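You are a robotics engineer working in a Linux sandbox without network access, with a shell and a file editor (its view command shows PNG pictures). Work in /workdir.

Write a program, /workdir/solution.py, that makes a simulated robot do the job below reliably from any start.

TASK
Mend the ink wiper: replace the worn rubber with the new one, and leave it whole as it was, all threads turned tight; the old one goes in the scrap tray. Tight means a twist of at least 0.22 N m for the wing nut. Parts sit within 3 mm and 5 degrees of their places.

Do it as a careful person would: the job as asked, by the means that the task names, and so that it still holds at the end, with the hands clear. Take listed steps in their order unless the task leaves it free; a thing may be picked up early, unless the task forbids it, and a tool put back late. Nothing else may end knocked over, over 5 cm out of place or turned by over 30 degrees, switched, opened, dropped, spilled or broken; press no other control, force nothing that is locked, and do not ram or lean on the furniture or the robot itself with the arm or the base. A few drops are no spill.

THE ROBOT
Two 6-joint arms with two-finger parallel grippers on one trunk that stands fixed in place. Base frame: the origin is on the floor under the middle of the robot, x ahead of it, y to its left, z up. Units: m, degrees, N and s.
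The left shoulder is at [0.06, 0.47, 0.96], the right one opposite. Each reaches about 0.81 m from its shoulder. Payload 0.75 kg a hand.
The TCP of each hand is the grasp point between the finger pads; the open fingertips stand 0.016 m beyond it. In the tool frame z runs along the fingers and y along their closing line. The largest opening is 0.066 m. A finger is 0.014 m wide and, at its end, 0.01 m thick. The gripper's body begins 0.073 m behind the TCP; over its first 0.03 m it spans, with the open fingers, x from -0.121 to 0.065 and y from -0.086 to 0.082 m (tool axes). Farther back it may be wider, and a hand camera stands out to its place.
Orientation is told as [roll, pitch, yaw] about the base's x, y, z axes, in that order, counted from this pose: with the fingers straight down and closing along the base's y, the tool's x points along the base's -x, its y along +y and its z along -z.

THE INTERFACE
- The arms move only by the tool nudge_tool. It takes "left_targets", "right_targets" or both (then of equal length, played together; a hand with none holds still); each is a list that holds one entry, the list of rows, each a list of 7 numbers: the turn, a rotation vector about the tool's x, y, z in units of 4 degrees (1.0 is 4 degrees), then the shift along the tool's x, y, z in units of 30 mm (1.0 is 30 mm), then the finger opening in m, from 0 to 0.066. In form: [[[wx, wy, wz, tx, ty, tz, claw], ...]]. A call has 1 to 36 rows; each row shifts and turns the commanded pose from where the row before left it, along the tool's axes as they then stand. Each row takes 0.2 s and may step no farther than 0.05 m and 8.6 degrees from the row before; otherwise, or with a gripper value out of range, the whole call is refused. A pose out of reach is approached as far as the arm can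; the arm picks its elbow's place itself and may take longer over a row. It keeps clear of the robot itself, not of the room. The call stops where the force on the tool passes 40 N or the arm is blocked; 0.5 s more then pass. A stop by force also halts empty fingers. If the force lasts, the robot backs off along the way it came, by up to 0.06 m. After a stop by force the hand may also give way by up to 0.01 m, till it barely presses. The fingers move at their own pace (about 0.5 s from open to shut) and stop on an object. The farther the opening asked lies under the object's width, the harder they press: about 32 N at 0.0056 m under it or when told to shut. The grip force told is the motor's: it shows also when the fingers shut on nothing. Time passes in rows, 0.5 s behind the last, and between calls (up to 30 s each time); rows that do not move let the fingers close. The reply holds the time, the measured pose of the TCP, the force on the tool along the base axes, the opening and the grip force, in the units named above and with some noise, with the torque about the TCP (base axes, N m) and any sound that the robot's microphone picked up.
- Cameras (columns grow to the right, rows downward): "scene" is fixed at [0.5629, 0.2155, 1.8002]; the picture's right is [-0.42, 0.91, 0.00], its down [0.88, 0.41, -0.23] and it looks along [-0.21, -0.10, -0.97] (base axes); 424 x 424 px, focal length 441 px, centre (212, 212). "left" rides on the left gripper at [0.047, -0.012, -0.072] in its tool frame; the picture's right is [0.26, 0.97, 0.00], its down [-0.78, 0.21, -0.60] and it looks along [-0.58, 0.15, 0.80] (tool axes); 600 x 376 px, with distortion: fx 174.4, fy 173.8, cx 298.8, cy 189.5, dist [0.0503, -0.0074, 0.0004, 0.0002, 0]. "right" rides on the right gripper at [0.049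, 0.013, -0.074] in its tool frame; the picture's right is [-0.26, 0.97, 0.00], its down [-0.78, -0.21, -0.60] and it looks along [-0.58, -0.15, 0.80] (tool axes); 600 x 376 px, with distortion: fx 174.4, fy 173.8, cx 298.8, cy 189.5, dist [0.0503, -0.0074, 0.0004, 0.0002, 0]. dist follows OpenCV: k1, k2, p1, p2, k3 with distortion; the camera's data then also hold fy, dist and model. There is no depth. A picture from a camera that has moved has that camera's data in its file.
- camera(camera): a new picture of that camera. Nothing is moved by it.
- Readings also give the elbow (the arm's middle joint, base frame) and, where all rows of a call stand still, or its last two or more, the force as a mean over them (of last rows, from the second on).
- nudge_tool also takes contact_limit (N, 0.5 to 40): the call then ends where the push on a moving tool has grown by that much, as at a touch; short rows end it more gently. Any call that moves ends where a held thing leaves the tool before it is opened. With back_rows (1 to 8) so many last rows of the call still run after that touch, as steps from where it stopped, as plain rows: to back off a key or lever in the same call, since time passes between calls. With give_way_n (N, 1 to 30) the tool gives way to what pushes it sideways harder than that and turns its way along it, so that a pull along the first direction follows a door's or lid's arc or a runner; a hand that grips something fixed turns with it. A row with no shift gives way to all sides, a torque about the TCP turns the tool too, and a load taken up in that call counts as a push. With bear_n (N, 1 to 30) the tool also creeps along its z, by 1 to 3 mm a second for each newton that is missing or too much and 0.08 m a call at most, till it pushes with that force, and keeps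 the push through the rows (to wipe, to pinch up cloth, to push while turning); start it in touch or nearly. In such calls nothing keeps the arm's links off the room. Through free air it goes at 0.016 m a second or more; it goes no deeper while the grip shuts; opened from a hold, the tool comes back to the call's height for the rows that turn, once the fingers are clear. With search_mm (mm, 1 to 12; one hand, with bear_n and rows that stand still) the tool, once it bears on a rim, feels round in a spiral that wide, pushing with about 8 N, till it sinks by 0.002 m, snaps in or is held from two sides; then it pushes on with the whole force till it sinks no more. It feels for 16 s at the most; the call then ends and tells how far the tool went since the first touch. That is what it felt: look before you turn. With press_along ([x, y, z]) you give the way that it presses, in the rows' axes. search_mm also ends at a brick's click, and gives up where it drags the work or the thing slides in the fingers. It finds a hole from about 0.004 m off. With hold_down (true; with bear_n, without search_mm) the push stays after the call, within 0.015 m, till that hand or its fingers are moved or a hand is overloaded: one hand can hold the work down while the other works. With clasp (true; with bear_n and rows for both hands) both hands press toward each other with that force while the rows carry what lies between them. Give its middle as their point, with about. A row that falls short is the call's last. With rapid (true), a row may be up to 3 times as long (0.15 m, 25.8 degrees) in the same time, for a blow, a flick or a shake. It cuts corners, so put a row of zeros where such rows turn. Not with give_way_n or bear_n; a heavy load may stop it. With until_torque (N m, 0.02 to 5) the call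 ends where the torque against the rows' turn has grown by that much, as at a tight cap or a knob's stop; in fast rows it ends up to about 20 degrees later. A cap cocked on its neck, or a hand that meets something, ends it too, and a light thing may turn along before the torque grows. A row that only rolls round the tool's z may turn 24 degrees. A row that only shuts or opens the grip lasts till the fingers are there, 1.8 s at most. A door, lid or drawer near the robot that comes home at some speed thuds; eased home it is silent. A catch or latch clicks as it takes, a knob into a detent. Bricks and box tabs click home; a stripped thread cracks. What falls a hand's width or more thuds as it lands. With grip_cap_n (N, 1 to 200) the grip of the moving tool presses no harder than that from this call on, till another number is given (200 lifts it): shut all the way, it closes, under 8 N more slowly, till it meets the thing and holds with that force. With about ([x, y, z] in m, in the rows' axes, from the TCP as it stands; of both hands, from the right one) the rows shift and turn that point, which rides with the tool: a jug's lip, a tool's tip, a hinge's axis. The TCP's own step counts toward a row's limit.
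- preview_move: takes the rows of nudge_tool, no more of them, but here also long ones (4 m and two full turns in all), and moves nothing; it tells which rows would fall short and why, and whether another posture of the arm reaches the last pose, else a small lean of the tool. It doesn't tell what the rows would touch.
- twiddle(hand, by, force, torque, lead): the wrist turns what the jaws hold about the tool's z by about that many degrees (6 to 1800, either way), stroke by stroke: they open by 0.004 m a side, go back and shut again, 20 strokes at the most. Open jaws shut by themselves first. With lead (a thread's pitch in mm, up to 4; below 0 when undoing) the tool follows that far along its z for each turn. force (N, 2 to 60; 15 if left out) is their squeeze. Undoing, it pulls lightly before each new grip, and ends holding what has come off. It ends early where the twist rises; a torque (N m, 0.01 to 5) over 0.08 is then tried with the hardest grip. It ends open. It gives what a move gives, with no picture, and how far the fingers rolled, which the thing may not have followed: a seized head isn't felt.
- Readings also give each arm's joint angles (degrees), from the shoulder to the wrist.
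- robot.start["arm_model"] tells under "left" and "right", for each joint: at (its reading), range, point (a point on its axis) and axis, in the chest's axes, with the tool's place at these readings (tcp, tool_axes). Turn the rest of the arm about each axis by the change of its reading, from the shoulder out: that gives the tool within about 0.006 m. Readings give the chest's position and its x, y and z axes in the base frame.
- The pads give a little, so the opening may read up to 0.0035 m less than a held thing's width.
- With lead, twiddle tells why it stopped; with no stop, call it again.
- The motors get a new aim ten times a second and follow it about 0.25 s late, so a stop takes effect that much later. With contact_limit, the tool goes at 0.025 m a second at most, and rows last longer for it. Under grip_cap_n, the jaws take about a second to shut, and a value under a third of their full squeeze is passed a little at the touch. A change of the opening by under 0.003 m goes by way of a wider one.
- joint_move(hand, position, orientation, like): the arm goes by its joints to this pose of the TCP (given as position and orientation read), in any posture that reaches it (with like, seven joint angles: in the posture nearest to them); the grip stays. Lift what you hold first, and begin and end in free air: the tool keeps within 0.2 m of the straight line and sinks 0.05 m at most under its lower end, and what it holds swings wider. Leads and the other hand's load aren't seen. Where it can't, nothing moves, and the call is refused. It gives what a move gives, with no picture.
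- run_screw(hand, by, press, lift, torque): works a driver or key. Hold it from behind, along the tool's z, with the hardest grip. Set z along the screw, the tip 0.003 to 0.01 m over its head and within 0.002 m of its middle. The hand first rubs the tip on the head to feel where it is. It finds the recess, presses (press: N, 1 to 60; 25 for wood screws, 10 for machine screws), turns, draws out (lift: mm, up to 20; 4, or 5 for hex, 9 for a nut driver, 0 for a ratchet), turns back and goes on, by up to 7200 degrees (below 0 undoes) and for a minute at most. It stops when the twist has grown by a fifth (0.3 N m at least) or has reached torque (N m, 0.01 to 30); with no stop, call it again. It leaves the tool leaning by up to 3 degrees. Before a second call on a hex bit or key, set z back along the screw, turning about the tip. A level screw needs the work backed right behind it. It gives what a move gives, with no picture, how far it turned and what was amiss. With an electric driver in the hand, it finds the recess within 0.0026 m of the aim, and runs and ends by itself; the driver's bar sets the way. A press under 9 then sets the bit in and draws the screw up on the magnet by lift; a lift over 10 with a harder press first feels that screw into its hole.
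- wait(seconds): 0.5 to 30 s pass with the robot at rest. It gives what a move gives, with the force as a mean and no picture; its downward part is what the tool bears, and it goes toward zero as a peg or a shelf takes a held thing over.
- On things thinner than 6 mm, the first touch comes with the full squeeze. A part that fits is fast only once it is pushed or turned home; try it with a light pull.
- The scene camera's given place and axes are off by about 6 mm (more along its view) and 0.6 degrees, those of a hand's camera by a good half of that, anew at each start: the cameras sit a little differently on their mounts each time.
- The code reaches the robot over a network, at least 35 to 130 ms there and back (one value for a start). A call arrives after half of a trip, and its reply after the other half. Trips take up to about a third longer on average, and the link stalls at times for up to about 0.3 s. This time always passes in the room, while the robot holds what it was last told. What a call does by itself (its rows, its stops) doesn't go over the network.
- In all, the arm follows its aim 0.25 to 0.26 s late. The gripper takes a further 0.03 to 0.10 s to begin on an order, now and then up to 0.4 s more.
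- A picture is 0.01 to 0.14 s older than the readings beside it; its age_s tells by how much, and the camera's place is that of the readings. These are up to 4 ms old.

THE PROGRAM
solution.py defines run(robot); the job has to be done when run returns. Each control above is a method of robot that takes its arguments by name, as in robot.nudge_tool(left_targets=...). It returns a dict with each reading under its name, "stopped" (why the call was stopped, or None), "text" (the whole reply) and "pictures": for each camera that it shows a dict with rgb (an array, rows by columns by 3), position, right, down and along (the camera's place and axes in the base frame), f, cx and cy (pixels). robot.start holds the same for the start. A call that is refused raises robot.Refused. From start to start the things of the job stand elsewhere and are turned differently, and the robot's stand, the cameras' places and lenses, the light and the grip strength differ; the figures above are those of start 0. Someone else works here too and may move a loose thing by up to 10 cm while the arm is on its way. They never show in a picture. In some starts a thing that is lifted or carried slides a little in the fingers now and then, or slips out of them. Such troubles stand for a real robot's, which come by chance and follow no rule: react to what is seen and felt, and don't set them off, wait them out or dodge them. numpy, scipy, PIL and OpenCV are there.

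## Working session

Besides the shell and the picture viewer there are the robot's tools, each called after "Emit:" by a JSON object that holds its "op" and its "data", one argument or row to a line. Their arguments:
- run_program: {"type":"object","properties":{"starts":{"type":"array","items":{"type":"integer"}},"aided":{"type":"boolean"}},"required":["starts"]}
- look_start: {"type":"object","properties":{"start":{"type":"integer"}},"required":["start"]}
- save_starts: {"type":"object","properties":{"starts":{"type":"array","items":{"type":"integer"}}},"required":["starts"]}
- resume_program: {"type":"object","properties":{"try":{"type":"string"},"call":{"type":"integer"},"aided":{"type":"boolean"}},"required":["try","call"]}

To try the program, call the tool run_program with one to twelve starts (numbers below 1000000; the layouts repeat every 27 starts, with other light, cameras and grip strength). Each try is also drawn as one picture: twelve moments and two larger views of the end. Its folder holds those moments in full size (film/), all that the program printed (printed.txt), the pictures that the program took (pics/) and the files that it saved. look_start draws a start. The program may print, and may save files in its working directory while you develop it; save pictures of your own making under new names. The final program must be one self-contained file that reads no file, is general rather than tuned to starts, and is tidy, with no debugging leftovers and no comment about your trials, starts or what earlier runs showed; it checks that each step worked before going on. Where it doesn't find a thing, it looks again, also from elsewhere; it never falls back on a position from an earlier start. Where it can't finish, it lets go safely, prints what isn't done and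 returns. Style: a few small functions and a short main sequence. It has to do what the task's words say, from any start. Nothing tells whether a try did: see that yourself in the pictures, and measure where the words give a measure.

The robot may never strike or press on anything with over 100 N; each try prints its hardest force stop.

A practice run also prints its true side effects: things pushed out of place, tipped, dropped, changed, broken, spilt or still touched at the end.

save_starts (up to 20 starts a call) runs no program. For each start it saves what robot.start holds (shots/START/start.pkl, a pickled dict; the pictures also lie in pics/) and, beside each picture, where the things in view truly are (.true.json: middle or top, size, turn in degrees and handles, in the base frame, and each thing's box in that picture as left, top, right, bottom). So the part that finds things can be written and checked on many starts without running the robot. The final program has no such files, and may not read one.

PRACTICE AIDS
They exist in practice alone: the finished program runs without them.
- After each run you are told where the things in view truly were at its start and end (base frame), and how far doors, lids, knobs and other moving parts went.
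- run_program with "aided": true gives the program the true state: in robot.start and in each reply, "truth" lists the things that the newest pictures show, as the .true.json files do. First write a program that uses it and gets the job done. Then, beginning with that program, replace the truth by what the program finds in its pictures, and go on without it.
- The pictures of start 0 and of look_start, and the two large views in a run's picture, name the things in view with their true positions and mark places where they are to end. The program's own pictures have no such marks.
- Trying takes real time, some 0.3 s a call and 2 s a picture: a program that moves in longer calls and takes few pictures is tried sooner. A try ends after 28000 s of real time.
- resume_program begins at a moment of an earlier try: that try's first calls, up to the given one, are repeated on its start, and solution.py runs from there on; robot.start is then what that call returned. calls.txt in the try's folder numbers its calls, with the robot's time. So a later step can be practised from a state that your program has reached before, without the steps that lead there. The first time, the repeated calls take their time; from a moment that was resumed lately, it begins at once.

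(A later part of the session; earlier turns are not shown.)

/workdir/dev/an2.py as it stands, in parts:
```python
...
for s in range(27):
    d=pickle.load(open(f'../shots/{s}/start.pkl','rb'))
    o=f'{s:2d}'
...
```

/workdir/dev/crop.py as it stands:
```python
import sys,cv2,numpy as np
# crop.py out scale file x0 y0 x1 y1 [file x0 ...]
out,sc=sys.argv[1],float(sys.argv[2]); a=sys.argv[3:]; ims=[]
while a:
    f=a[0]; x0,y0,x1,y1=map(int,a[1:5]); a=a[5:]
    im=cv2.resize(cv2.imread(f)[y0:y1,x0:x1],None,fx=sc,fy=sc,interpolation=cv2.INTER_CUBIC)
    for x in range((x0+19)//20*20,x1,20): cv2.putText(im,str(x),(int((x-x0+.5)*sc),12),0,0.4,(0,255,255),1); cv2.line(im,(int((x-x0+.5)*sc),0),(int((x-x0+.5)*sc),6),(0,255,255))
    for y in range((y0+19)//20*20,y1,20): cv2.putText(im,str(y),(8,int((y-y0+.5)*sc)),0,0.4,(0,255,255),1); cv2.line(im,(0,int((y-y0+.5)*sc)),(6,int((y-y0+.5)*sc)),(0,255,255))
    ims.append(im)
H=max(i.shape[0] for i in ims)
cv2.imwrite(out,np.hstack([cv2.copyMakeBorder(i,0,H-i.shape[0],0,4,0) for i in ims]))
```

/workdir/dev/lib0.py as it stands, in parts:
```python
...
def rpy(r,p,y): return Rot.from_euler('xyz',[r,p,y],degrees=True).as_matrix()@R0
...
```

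View /workdir/dev/a.png

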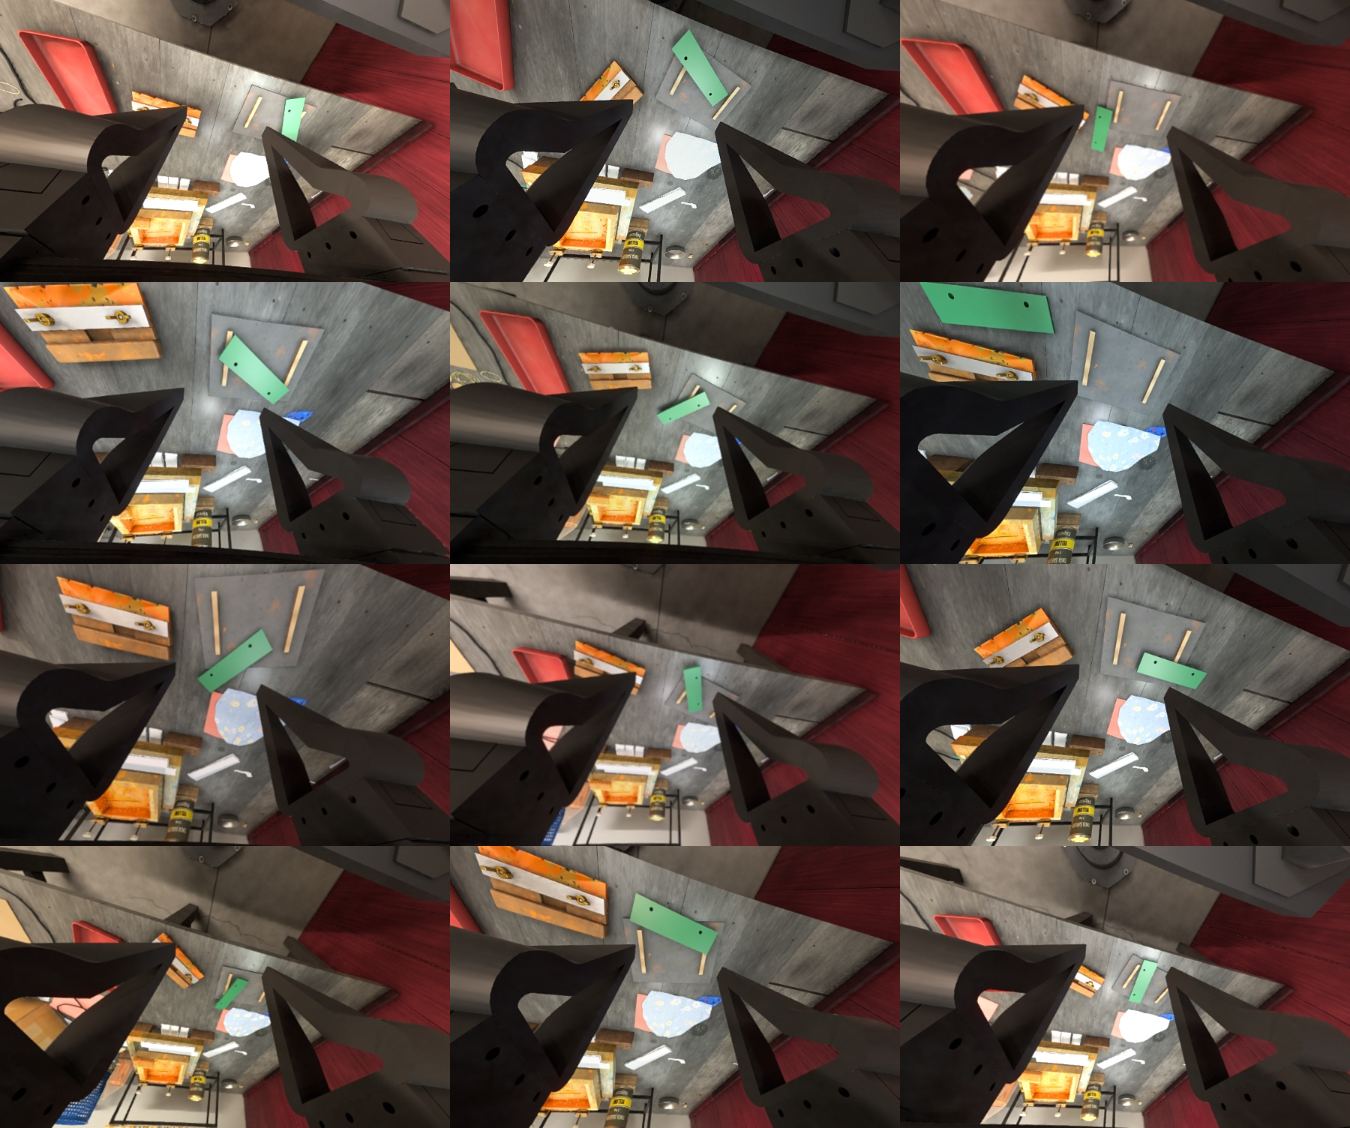

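```bash
cd /workdir/dev; cat > vis0.py <<'EOF'
import numpy as np, cv2
from scipy.spatial.transform import Rotation as Rot
from scipy.ndimage import map_coordinates
def frame(R=np.eye(3),t=(0,0,0)):
    T=np.eye(4);T[:3,:3]=R;T[:3,3]=t;return T
def inv(T): return frame(T[:3,:3].T,-T[:3,:3].T@T[:3,3])
def app(T,P): return np.asarray(P)@T[:3,:3].T+T[:3,3]
def rz(a): return Rot.from_euler('z',a,degrees=True).as_matrix()
def step(v): return frame(Rot.from_rotvec(v[3:]).as_matrix(),v[:3])
class View:
    def __init__(s,p):
        s.rgb=p['rgb'].astype(np.float32); s.f=np.array([p['f'],p.get('fy',p['f'])]); s.c=np.array([p['cx'],p['cy']])-0.5*0
        s.k=np.array(p.get('dist',np.zeros(5)))
        s.T=frame(Rot.from_matrix(np.array([p['right'],p['down'],p['along']]).T).as_matrix(),p['position'])
    def proj(s,P):
        P=np.asarray(P);z=np.maximum(P[...,2],1e-3);x=P[...,0]/z;y=P[...,1]/z;r=np.minimum(x*x+y*y,6);k1,k2,p1,p2,k3=s.k
        g=1+r*(k1+r*(k2+r*k3))
        return np.stack([x*g+2*p1*x*y+p2*(r+2*x*x),y*g+p1*(r+2*y*y)+2*p2*x*y],-1)*s.f+s.c
    def ray(s,uv):
        K=np.array([[s.f[0],0,s.c[0]],[0,s.f[1],s.c[1]],[0,0,1]])
        n=cv2.undistortPointsIter(np.asarray(uv,float).reshape(-1,1,2),K,s.k,None,None,(3,50,1e-9)).reshape(-1,2)
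        return np.c_[n,np.ones(len(n))]
def box_edges(lo,hi):
    E=[]
    for ax in range(3):
        o=[i for i in range(3) if i!=ax]
        for a in (lo,hi):
            for b in (lo,hi):
                p=np.zeros(3);p[o[0]]=a[o[0]];p[o[1]]=b[o[1]];q=p.copy();p[ax]=lo[ax];q[ax]=hi[ax];E.append((p,q))
    return E
def draw(v,T,segs,sc=4,im=None,col=(0,255,255)):
    if im is None: im=cv2.resize(v.rgb[:,:,::-1].astype(np.uint8),None,fx=sc,fy=sc,interpolation=cv2.INTER_CUBIC)
    for p,q in segs:
        uv=(v.proj(app(T,np.linspace(p,q,20)))+.5)*sc-.5
        cv2.polylines(im,[np.round(uv*16).astype(np.int32)],False,col,1,cv2.LINE_AA,4)
    return im
EOF
cat > an3.py <<'EOF'
import pickle; from vis0 import *
log=pickle.load(open('../runs/006_start10/log.pkl','rb'))
W=frame(rz(-93),[.3805,.166,.75])
ims=[]
for i in (6,8,10,16,19,17):
    v=View(log[i][1]['pictures']['left'])
    T=inv(v.T)@W
    im=draw(v,T,box_edges([-.09,-.013,.018],[.09,.013,.026])+box_edges([-.09,-.014,0],[.09,.061,.01]),sc=1)
    ims.append(im)
cv2.imwrite('a.png',np.vstack([np.hstack(ims[i:i+2]) for i in (0,2,4)]))
EOF
python3 an3.py; P=../runs/006_start10/pics; python3 crop.py b.png 8 $P/040_left.png 240 135 370 235 $P/038_left.png 245 150 370 260
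```

```text
(no output)
```

View /workdir/dev/a.png

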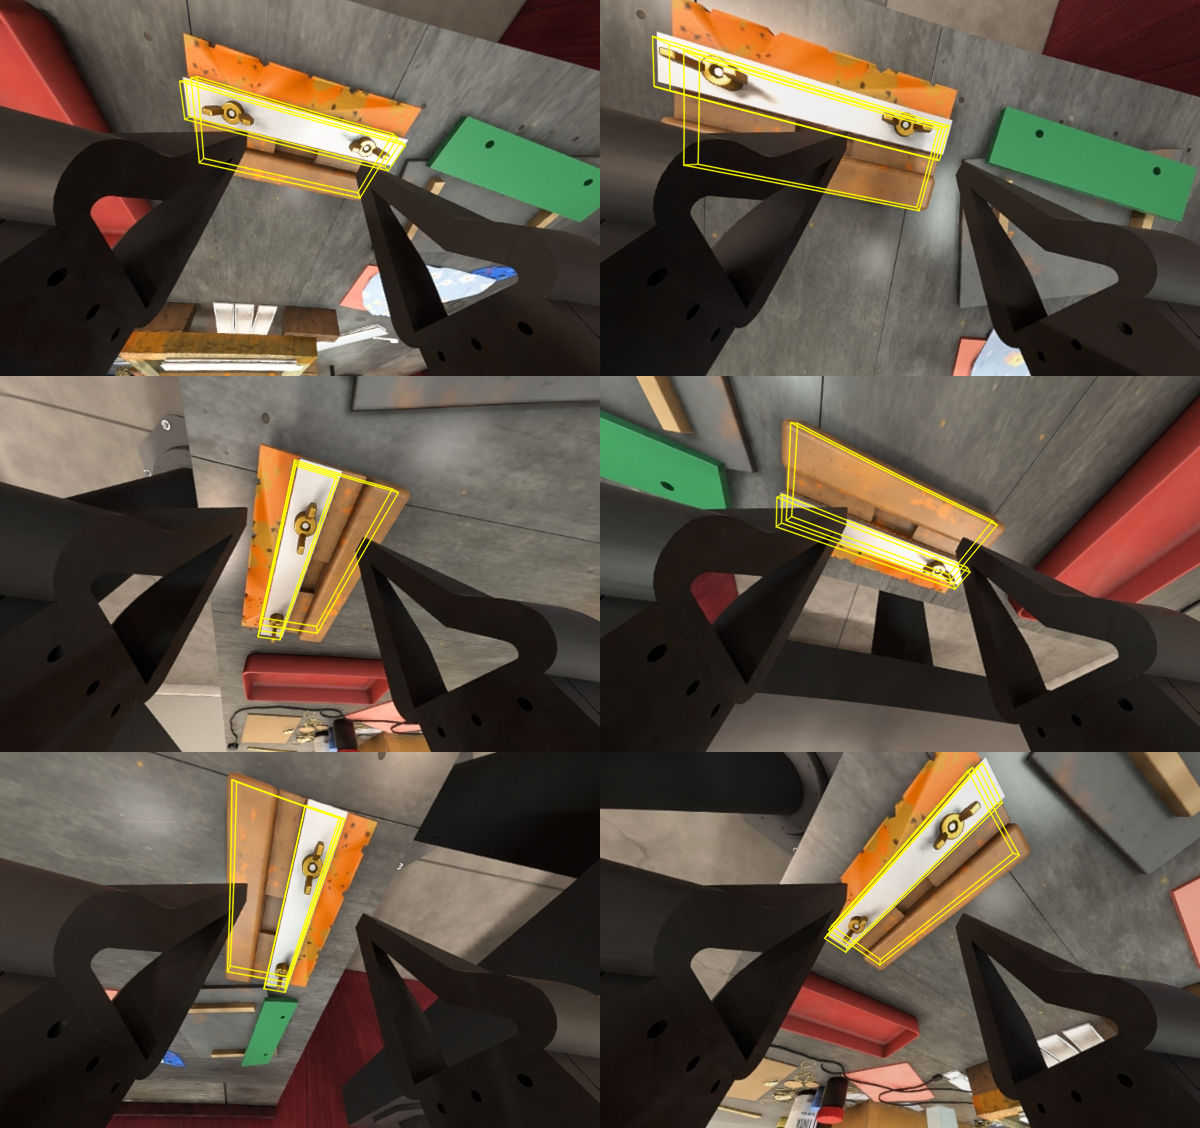

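View /workdir/dev/b.png

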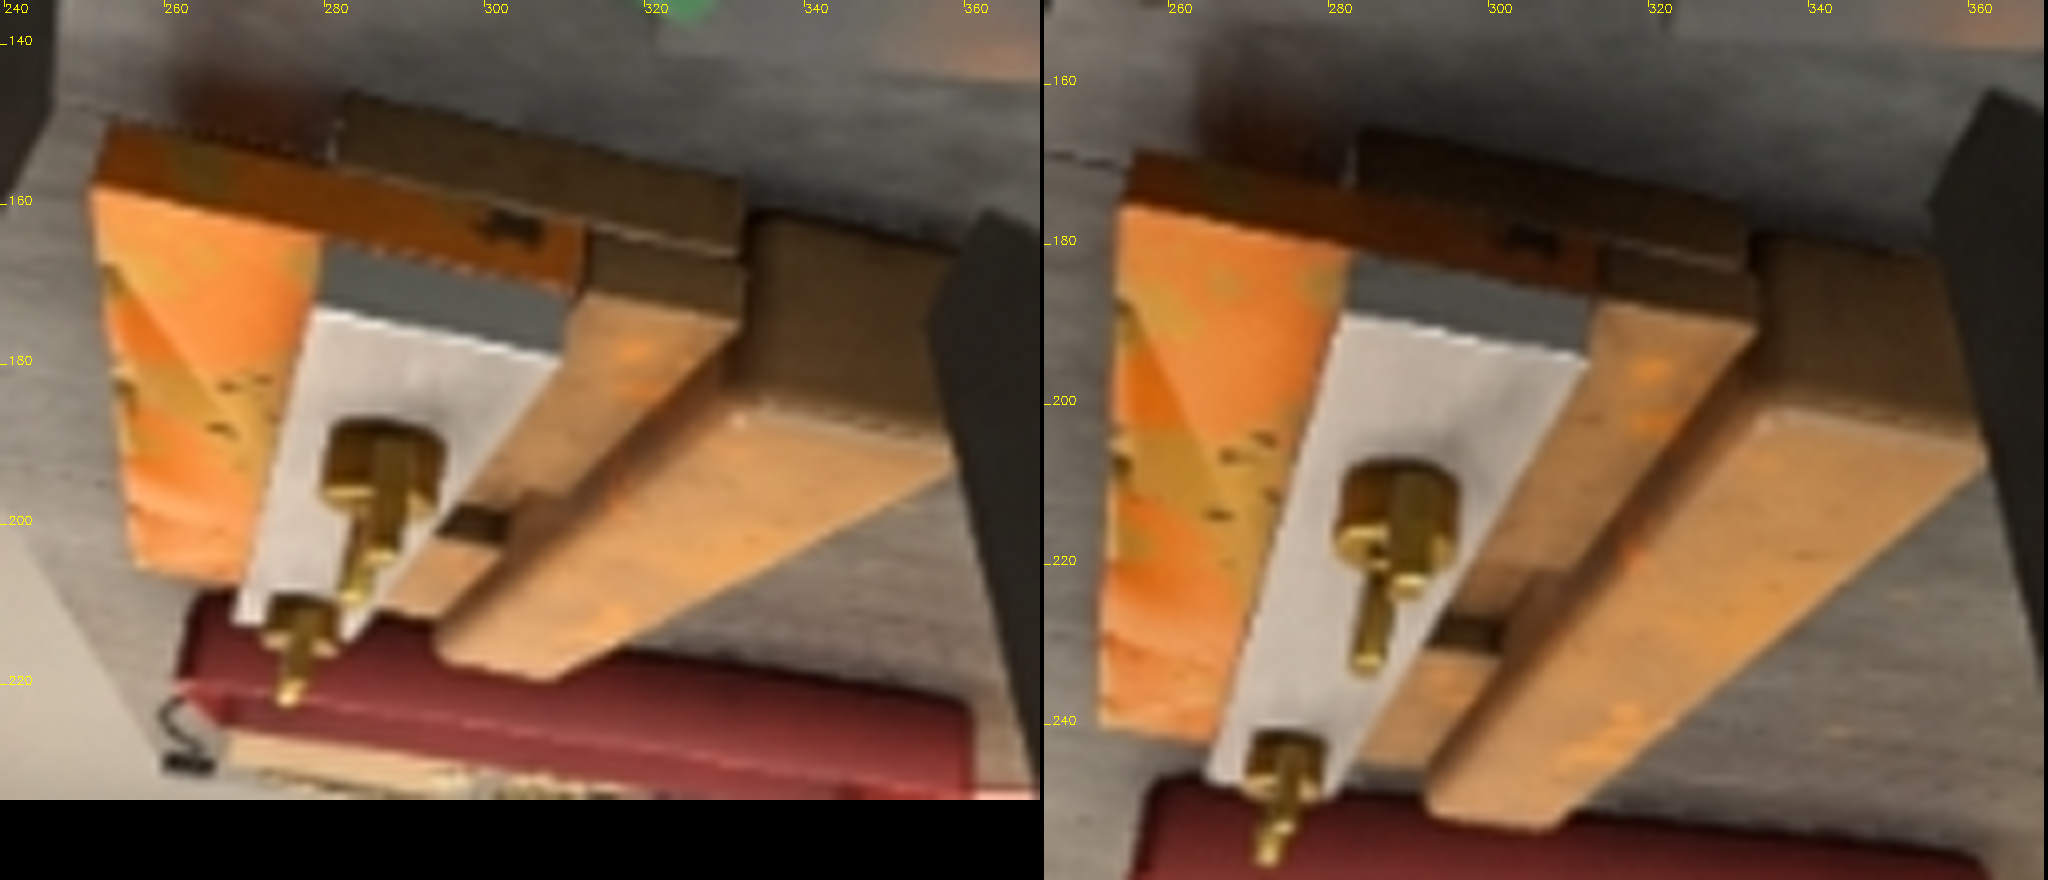

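```bash
cd /workdir/dev; python3 - <<'EOF'
import pickle,cv2,numpy as np
log=pickle.load(open('../runs/006_start10/log.pkl','rb'))
ims=[]
for i in (0,2,3,5):
    im=log[i][1]['pictures']['left']['rgb'][:,:,::-1]
    im=(255*np.clip(im/160.,0,1)**0.6).astype(np.uint8)
    ims.append(cv2.resize(im,None,fx=1.4,fy=1.4,interpolation=cv2.INTER_CUBIC)); print(log[i][0]['left_width'])
cv2.imwrite('a.png',np.vstack([np.hstack(ims[i:i+2]) for i in (0,2)]))
EOF
```

```text
0.0661
0.035
0.0198
0.0
```

View /workdir/dev/a.png

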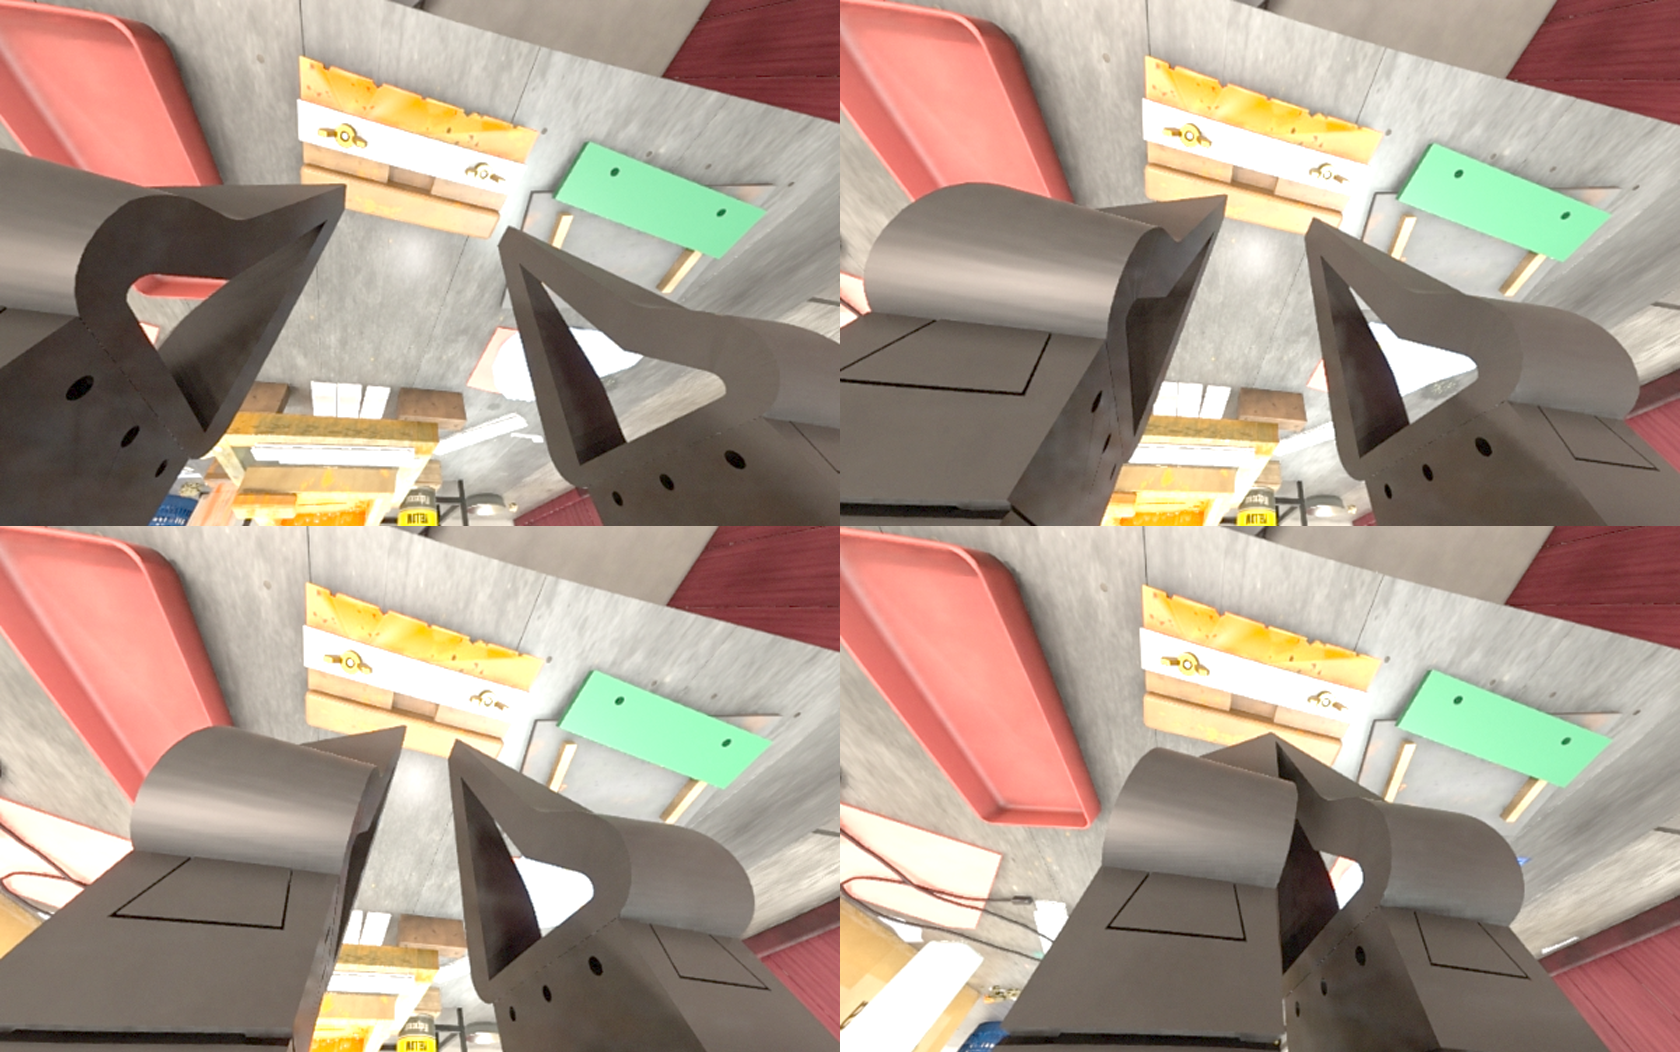

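```bash
cd /workdir/dev; python3 - <<'EOF'
import pickle,cv2,numpy as np
log=pickle.load(open('../runs/006_start10/log.pkl','rb'))
for i in (0,2,3,5):
    im=log[i][1]['pictures']['left']['rgb'][:,:,::-1]
    im=(255*np.clip(im/160.,0,1)**0.6).astype(np.uint8)
    cv2.imwrite(f'f{i}.png',im)
EOF
python3 crop.py a.png 3 f0.png 60 100 580 376; python3 crop.py b.png 8 f0.png 205 120 265 180 f0.png 345 150 405 210 f3.png 260 130 360 190
```

```text
(no output)
```

View /workdir/dev/a.png

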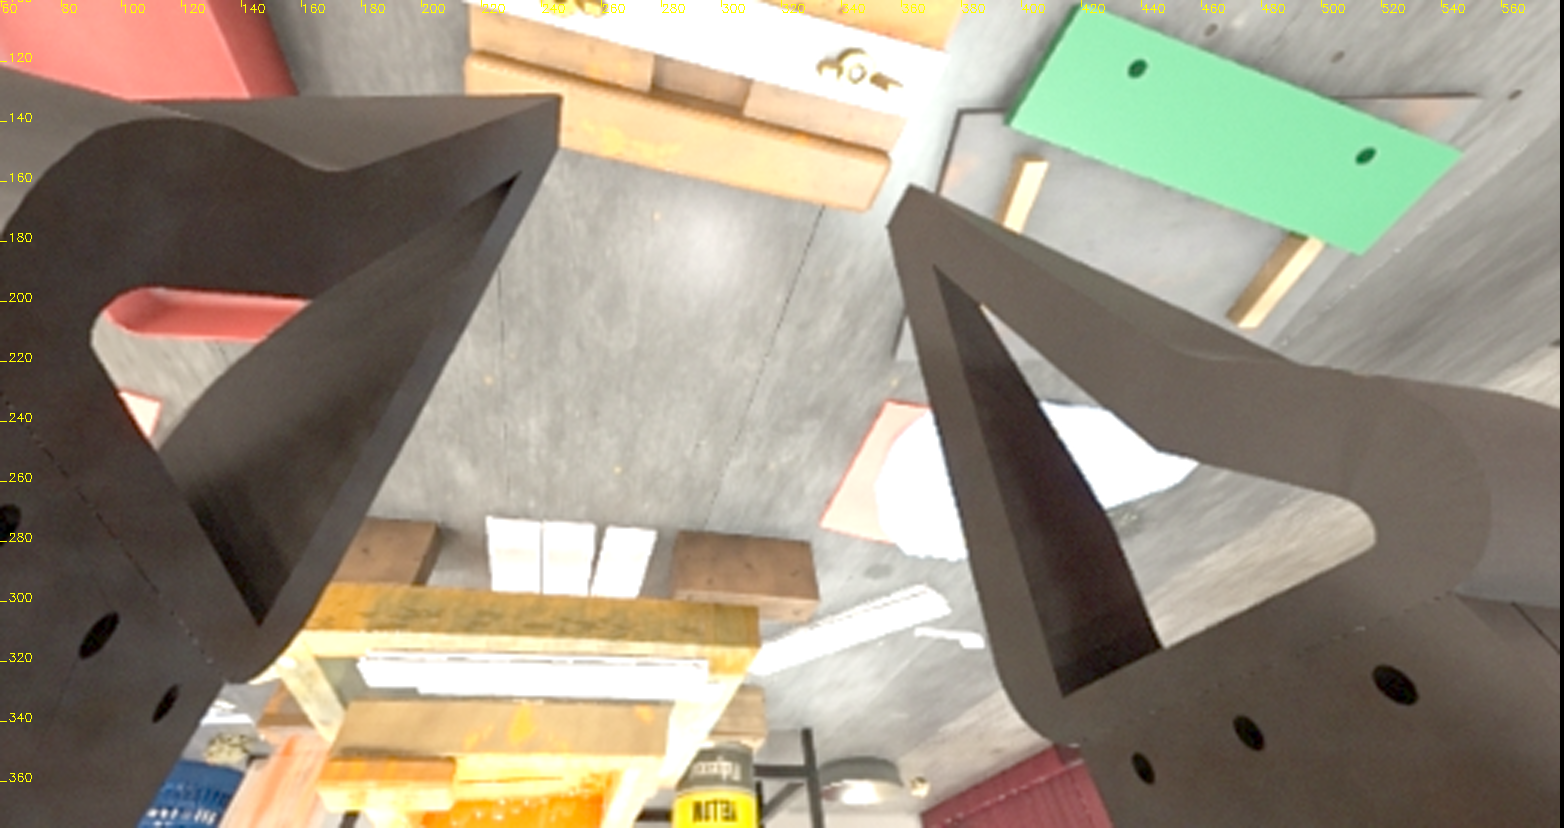

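View /workdir/dev/b.png

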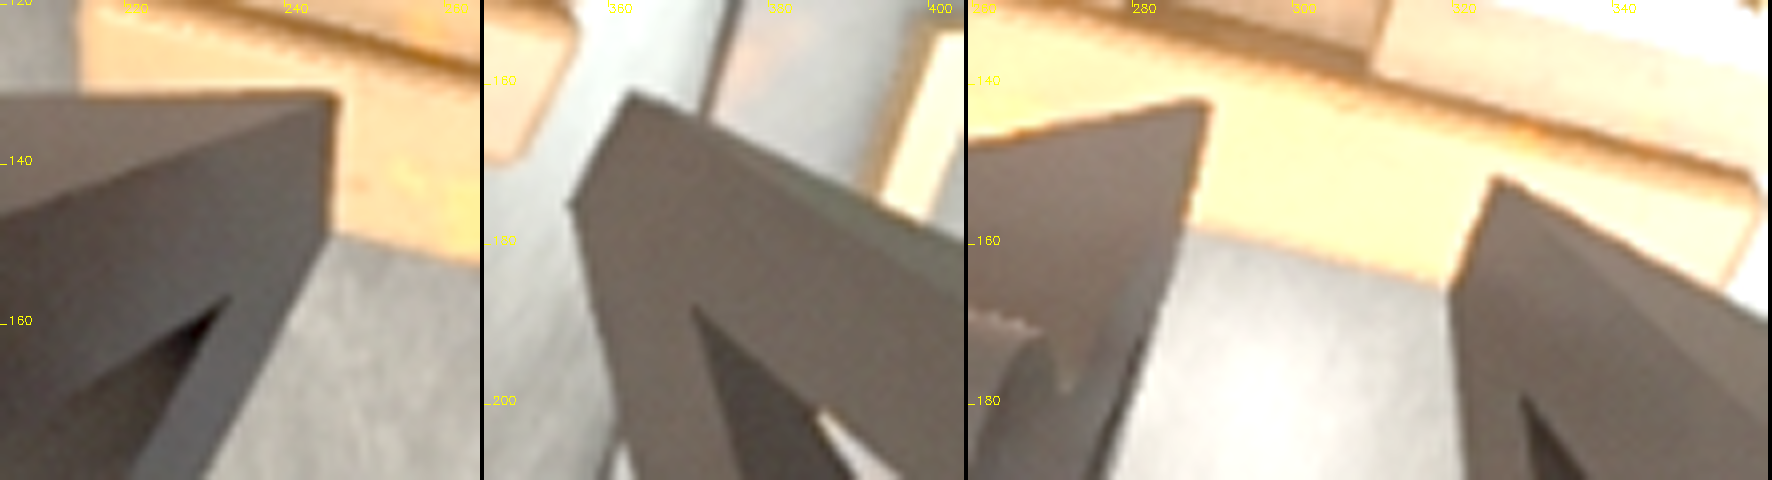

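```bash
cd /workdir/dev; cat > an4.py <<'EOF'
import pickle; from vis0 import *; from kin import rpy
from scipy.optimize import least_squares
np.set_printoptions(suppress=True,linewidth=200,precision=2)
log=pickle.load(open('../runs/006_start10/log.pkl','rb'))
rep,r=log[0]; v=View(r['pictures']['left']); Tt=frame(rpy(*rep['left_orientation']),rep['left_position']); M=inv(Tt)@v.T
print(M[:3,3]*1000, M[:3,:3].round(3))
w=.0661
pairs=[((246.3,131.5),(362.5,161),w),((245.5,149),(355,175),w),((233,156.5),(370.5,187.5),w),((146.5,309),(413,332),w),((289.3,142.3),(324.8,151.5),.0198)]
for a,b,w in pairs:
    ra,rb=(v.ray([a,b])@M[:3,:3].T)
    # s*ra + (0,w,0) = t*rb
    x,res,_,_=np.linalg.lstsq(np.c_[ra,-rb],[0,-w,0],rcond=None)
    P=(x[0]*ra+x[1]*rb)/2
    print('mid rel. camera',P*1000,'res',np.sqrt(res)*1000,'in tool',(P+M[:3,3])*1000)
EOF
python3 an4.py
```

```text
[ 48.77 -12.08 -73.75] [[ 0.26 -0.78 -0.58]
 [ 0.97  0.2   0.15]
 [-0.   -0.6   0.8 ]]
mid rel. camera [-36.22  14.68  91.03] res [0.19] in tool [12.55  2.61 17.28]
mid rel. camera [-46.2   14.92  91.36] res [0.13] in tool [ 2.56  2.85 17.61]
mid rel. camera [-40.23  14.23  69.98] res [0.04] in tool [ 8.54  2.16 -3.77]
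mid rel. camera [-51.02  12.65  16.34] res [0.31] in tool [ -2.25   0.57 -57.41]
mid rel. camera [-35.11  14.17  88.56] res [0.15] in tool [13.66  2.09 14.82]
```

```bash
cd /workdir/dev; cat > an5.py <<'EOF'
import pickle; from vis0 import *; from kin import rpy
np.set_printoptions(suppress=True,linewidth=200,precision=2)
log=pickle.load(open('../runs/006_start10/log.pkl','rb'))
M0=None
for rep,r in log:
    v=View(r['pictures']['left']); Tt=frame(rpy(*rep['left_orientation']),rep['left_position']); M=inv(Tt)@v.T
    if M0 is None: M0=M
    print(M[:3,3]*1000, Rot.from_matrix(M[:3,:3]@M0[:3,:3].T).as_rotvec(degrees=True),r['pictures']['left']['age_s'],rep['left_joint angles'])
EOF
python3 an5.py
```

```text
[ 48.77 -12.08 -73.75] [0. 0. 0.] 0.031 [43.4, 20.8, 0.0, 90.2, -0.3, 69.2, 40.4]
[ 48.76 -12.05 -73.57] [ 0.07 -0.07 -0.02] 0.041 [43.4, 20.8, 0.0, 90.2, -0.4, 69.2, 40.4]
[ 48.45 -12.02 -73.76] [ 0.11 -0.05 -0.07] 0.039 [43.4, 20.8, 0.0, 90.1, 0.0, 68.9, 40.6]
[ 48.37 -11.96 -73.74] [ 0.13  0.   -0.01] 0.036 [43.4, 20.9, 0.0, 90.2, 0.2, 68.8, 40.6]
[ 48.53 -12.21 -73.48] [ 0.04  0.01 -0.04] 0.028 [43.4, 20.9, 0.0, 90.3, 0.0, 68.8, 40.0]
[ 48.7  -12.14 -73.7 ] [ 0.09  0.03 -0.04] 0.028 [43.4, 20.8, 0.0, 90.4, 0.1, 68.8, 40.2]
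[ 48.65 -12.12 -73.26] [ 0.06  0.   -0.06] 0.027 [43.4, 26.2, 0.0, 94.9, 0.2, 58.8, 40.3]
[ 48.18 -12.14 -74.  ] [0.03 0.27 0.22] 0.026 [36.2, 41.1, 0.0, 72.9, 10.8, 83.0, 30.7]
[ 49.06 -11.97 -73.67] [-0.04  0.12 -0.04] 0.035 [30.1, 41.3, 0.0, 76.9, 11.2, 84.4, 23.9]
[ 49.45 -12.16 -73.59] [-0.06 -0.08  0.03] 0.022 [37.7, 25.2, 0.0, 105.7, 0.5, 50.8, -10.6]
[ 49.44 -12.87 -73.62] [0.05 0.1  0.11] 0.019 [37.8, 23.9, 0.0, 106.2, -0.1, 49.7, -55.2]
[ 49.33 -12.7  -73.6 ] [-0.02  0.04  0.42] 0.042 [37.4, 10.9, 0.0, 131.6, -40.9, 21.0, -19.6]
[ 49.   -12.72 -74.04] [ 0.11 -0.01 -0.03] 0.028 [16.5, 19.2, 0.0, 123.6, 33.8, 36.5, -104.2]
[ 48.76 -12.9  -73.64] [ 0.13 -0.05 -0.18] 0.047 [8.5, 23.4, 0.0, 124.2, 55.8, 43.5, -130.5]
[ 49.49 -12.74 -74.07] [ 0.1   0.24 -0.08] 0.046 [32.2, 15.9, 0.0, 111.2, 0.9, 54.4, -61.1]
[ 49.11 -13.14 -73.76] [0.18 0.13 0.11] 0.037 [40.5, 22.6, 0.0, 100.6, -0.7, 56.0, -96.5]
[ 49.16 -13.35 -73.15] [ 0.15 -0.   -0.02] 0.046 [40.3, 31.5, 0.0, 86.8, -0.1, 61.5, -133.5]
[ 49.11 -12.86 -73.92] [ 0.08  0.07 -0.25] 0.026 [43.0, 26.5, 0.0, 93.4, -0.2, 61.4, -20.0]
[ 47.94 -12.54 -73.85] [ 0.14 -0.09 -0.07] 0.04 [43.5, 26.4, 0.0, 95.4, 0.1, 57.9, 100.8]
[ 47.74 -12.65 -73.64] [ 0.15 -0.03 -0.04] 0.039 [46.9, 31.2, 0.0, 88.2, -0.1, 60.1, 134.0]
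[ 48.73 -12.19 -73.41] [ 0.06 -0.01  0.06] 0.019 [48.1, 22.4, 0.0, 104.6, 0.0, 53.6, 45.2]
[ 49.03 -11.52 -73.73] [ 0.17 -0.28  0.4 ] 0.027 [49.1, 17.2, 0.0, 126.6, -22.7, 28.0, 65.7]
```

```bash
cd /workdir/dev; cat > fing.py <<'EOF'
import pickle,glob,sys; from vis0 import *; from kin import rpy
from scipy.optimize import least_squares
np.set_printoptions(suppress=True,linewidth=200,precision=2)
def nominal(h):
    s=1 if h=='left' else -1
    R=np.array([[.2575*s,.9663,0],[-.7765,.207*s,-.596],[-.5765,.1535*s,.803]]).T
    return frame(Rot.from_matrix(R).as_matrix(),[.0484,-.0128*s,-.074])
# params mm: tipx0,tipx1,tipz, Bx (x at z=-45), C0y, C1x, C1y (z=-20), cylx,cylz,cylr
def lines(p,w,cam):
    x0,x1,z,bx,c0y,c1x,c1y,cx,cz,cr=np.array(p)/1000
    out=[]
    for s in (-1,1):
        y=s*w/2
        out+=[((x0+.001,y,z),(x1-.001,y,z),(0,0,1),6),((x0,y,z),(bx,y,-.04),(-1,0,0),24),((x1,y+s*c0y,z),(c1x,y+s*c1y,-.012),(1,0,0),16)]
    return out
def samples(p,w,cam):
    P=[];D=[];O=[];L=[]
    for k,(a,b,o,n) in enumerate(lines(p,w,cam)):
        a=np.array(a);b=np.array(b)
        for t in np.linspace(.06,1,n) if k%3 else np.linspace(0,1,n):
            P.append(a+(b-a)*t);D.append((b-a)/np.linalg.norm(b-a));O.append(o);L.append(k)
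    return np.array(P),np.array(D),np.array(O,float),np.array(L)
def measure(v,M,p,w,reach):
    P,D,O,L=samples(p,w,M[:3,3]); C=inv(M)
    uv=v.proj(app(C,P)); t=v.proj(app(C,P+D*1e-4))-uv; t/=np.linalg.norm(t,axis=1)[:,None]; n=np.c_[t[:,1],-t[:,0]]
    n*=np.sign(((v.proj(app(C,P+O*1e-4))-uv)*n).sum(1))[:,None]
    s=np.arange(-reach-1,reach+1.01,.25); q=uv[:,None]+n[:,None]*s[None,:,None]
    g=v.rgb.max(2); prof=map_coordinates(g,[q[...,1],q[...,0]],order=1,mode='nearest')
    d=(prof[:,8:]-prof[:,:-8]); rel=d/(prof[:,:-8]+20); s=s[4:-4]
    k=np.argmax(rel*np.exp(-.5*(s/reach)**2),1)
    # refine on the linear gradient
    off=[]
    for i,kk in enumerate(k):
        a=max(kk-3,0); j=a+np.argmax(d[i,a:kk+5]); j=min(max(j,2),len(s)-3)
        y0,y1,y2=d[i,j-2],d[i,j],d[i,j+2]; off.append(s[j]+np.clip(.25*(y0-y2)/min(y0-2*y1+y2,-1e-6),-.4,.4))
    ok=(rel[np.arange(len(k)),k]>.25)&(uv[:,1]<370)
    return uv+n*np.array(off)[:,None],n,ok,L
def fit(v,M0,p,w,x=None):
    x=np.zeros(6) if x is None else x
    for reach in (14,10,6,4,2.5,2):
        M=M0@step(x); q,n,ok,L=measure(v,M,p,w,reach)
        def res(x):
            M=M0@step(x); P=samples(p,w,M[:3,3])[0]
            return np.r_[(((v.proj(app(inv(M),P))-q)*n).sum(1)*ok),x[:3]/[.005,.005,.01]*.3,x[3:]/.008*.3]
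        r=least_squares(res,x,loss='soft_l1',f_scale=reach/8,x_scale=[.001]*3+[.01]*3); x=r.x
    return x,(q,n,ok,L),r.fun[:-6][ok]
if __name__=='__main__':
    data=[]
    for s in range(27):
        d=pickle.load(open(f'../shots/{s}/start.pkl','rb'))
        for h in ('left','right'): data.append((f'{s}{h[0]}',h,View(d['pictures'][h]),d[h+'_width']))
    log=pickle.load(open('../runs/006_start10/log.pkl','rb'))
    for rep,r in log[:4]: data.append(('10l','left',View(r['pictures']['left']),rep['left_width']))
    p=np.array([-5+3,5+3,16,-6,1,22,8,0,0,0.])
    names=sorted(set(d[0] for d in data)); X={n:np.zeros(6) for n in names}
    for it in range(4):
        obs=[]
        for nm,h,v,w in data:
            x,o,r=fit(v,nominal(h),p,w,X[nm] if it>1 else None); X[nm]=x; obs.append(o)
        def res(z):
            pp=np.r_[z[:7],p[7:]]; out=[]; XX=z[7:].reshape(-1,6)/1000
            for (nm,h,v,w),(q,n,ok,L) in zip(data,obs):
                M=nominal(h)@step(XX[names.index(nm)]); P=samples(pp,w,M[:3,3])[0]
                out.append(((v.proj(app(inv(M),P))-q)*n).sum(1)*ok)
            out.append((XX/[.003,.003,.006,.006,.006,.006]*1.0).ravel()); return np.concatenate(out)
        from scipy.sparse import lil_matrix
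        z=np.r_[p[:7],np.concatenate([X[n] for n in names])*1000]; N=len(obs[0][2]); S=lil_matrix((len(res(z)),len(z)))
        for i,d in enumerate(data):
            k=names.index(d[0]); S[i*N:(i+1)*N,:7]=1; S[i*N:(i+1)*N,7+6*k:13+6*k]=1
        for k in range(6*len(names)): S[len(data)*N+k,7+k]=1
        r=least_squares(res,z,jac_sparsity=S,loss='soft_l1',f_scale=.3,max_nfev=25,x_scale='jac'); p[:7]=r.x[:7]
        for k,n in enumerate(names): X[n]=r.x[7+6*k:13+6*k]/1000
        e=r.fun[:len(data)*N]; print(p,'median err',np.median(abs(e[e!=0])),flush=True)
    A=np.array([X[n] for n in names])*1000; print(A.mean(0),A.std(0))
    E=r.fun[:len(data)*N].reshape(len(data),N)
    print('per sample mean',np.array([np.median(c[c!=0]) if (c!=0).any() else 0 for c in E.T]))
    for i,d in enumerate(data[::4]): print(d[0],X[d[0]]*1000,np.median(abs(E[i*4][E[i*4]!=0])).round(2),(E[i*4]!=0).sum())
    pickle.dump((p,X),open('fing.pkl','wb'))
EOF
time python3 fing.py
```

```text
[ 1.04 10.83 11.92 -7.6   2.14 16.7   9.5   0.    0.    0.  ] median err 0.15661840917052017
[ 0.13 10.43 14.44 -8.97  0.05 17.13  6.97  0.    0.    0.  ] median err 0.11889898572186729
[ 0.61 10.83 13.54 -8.33  0.32 17.36  6.87  0.    0.    0.  ] median err 0.11941013681974971
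[ 0.59 10.81 13.58 -8.36  0.41 17.36  6.81  0.    0.    0.  ] median err 0.11740151127658646
[-0.14  1.22 -2.36  3.5   1.66 -0.56] [ 4.19  1.84  4.63  7.24 28.69  8.47]
per sample mean [-0.01 -0.03 -0.07 -0.02  0.04  0.03 -0.02 -0.07 -0.03 -0.03 -0.05 -0.01  0.02  0.02 -0.03 -0.01  0.04  0.03 -0.    0.   -0.02  0.03  0.    0.02 -0.01  0.01  0.04  0.04  0.07  0.04  0.12  0.02  0.02
 -0.07 -0.05 -0.04 -0.02 -0.04  0.01  0.   -0.03 -0.01 -0.02  0.04  0.    0.   -0.06 -0.01  0.04 -0.04 -0.03  0.01 -0.05 -0.04 -0.04 -0.   -0.02 -0.01  0.   -0.01 -0.04 -0.03  0.01  0.02  0.04  0.01
  0.    0.    0.03 -0.01  0.03  0.03  0.02  0.05  0.04  0.02  0.05 -0.04 -0.02 -0.01 -0.03 -0.    0.01  0.02  0.02 -0.01  0.04 -0.   -0.01 -0.04  0.03  0.  ]
0l [  3.12   2.38 -11.24  16.48 -32.39  -8.08] 0.11 92
2l [  2.37  -0.27  -2.3    3.04 -37.79  -3.75] 0.12 89
4l [  1.72   3.28 -11.05  14.26 -27.08  -1.74] 0.11 91
6l [  3.8    5.3   -5.95  -0.34  14.95 -27.1 ] 0.16 85
8l [  4.04   1.15   0.07  -2.38 -28.46  -5.94] 0.1 92
10l [  1.44   4.41  -3.05   8.01 -34.24  -8.47] 0.2 92
12l [  4.8    0.43   2.03  -2.16 -22.18  -3.15] 0.1 92
14l [  6.1   -1.86   3.77   0.07 -18.16  -4.16] 0.11 92
16l [  4.38   2.09   8.59 -13.82  -9.56 -10.04] 0.11 92
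18l [  2.66   3.86   0.19  -2.56 -28.77 -10.73] 0.12 92
20l [  3.42   0.25   1.89   4.29 -30.04  -6.43] 0.11 92
22l [  4.74   2.87  -8.29   5.37 -23.14  -0.03] 0.13 92
24l [ 7.2   2.81 -0.59 -7.17 -7.48 -3.05] 0.11 92
26l [  5.97   2.52   0.38   0.53 -15.67  -2.69] 0.07 92
10l [  1.44   4.41  -3.05   8.01 -34.24  -8.47] 0.44 92
real	4m26.288s
user	4m17.740s
sys	0m0.732s
```

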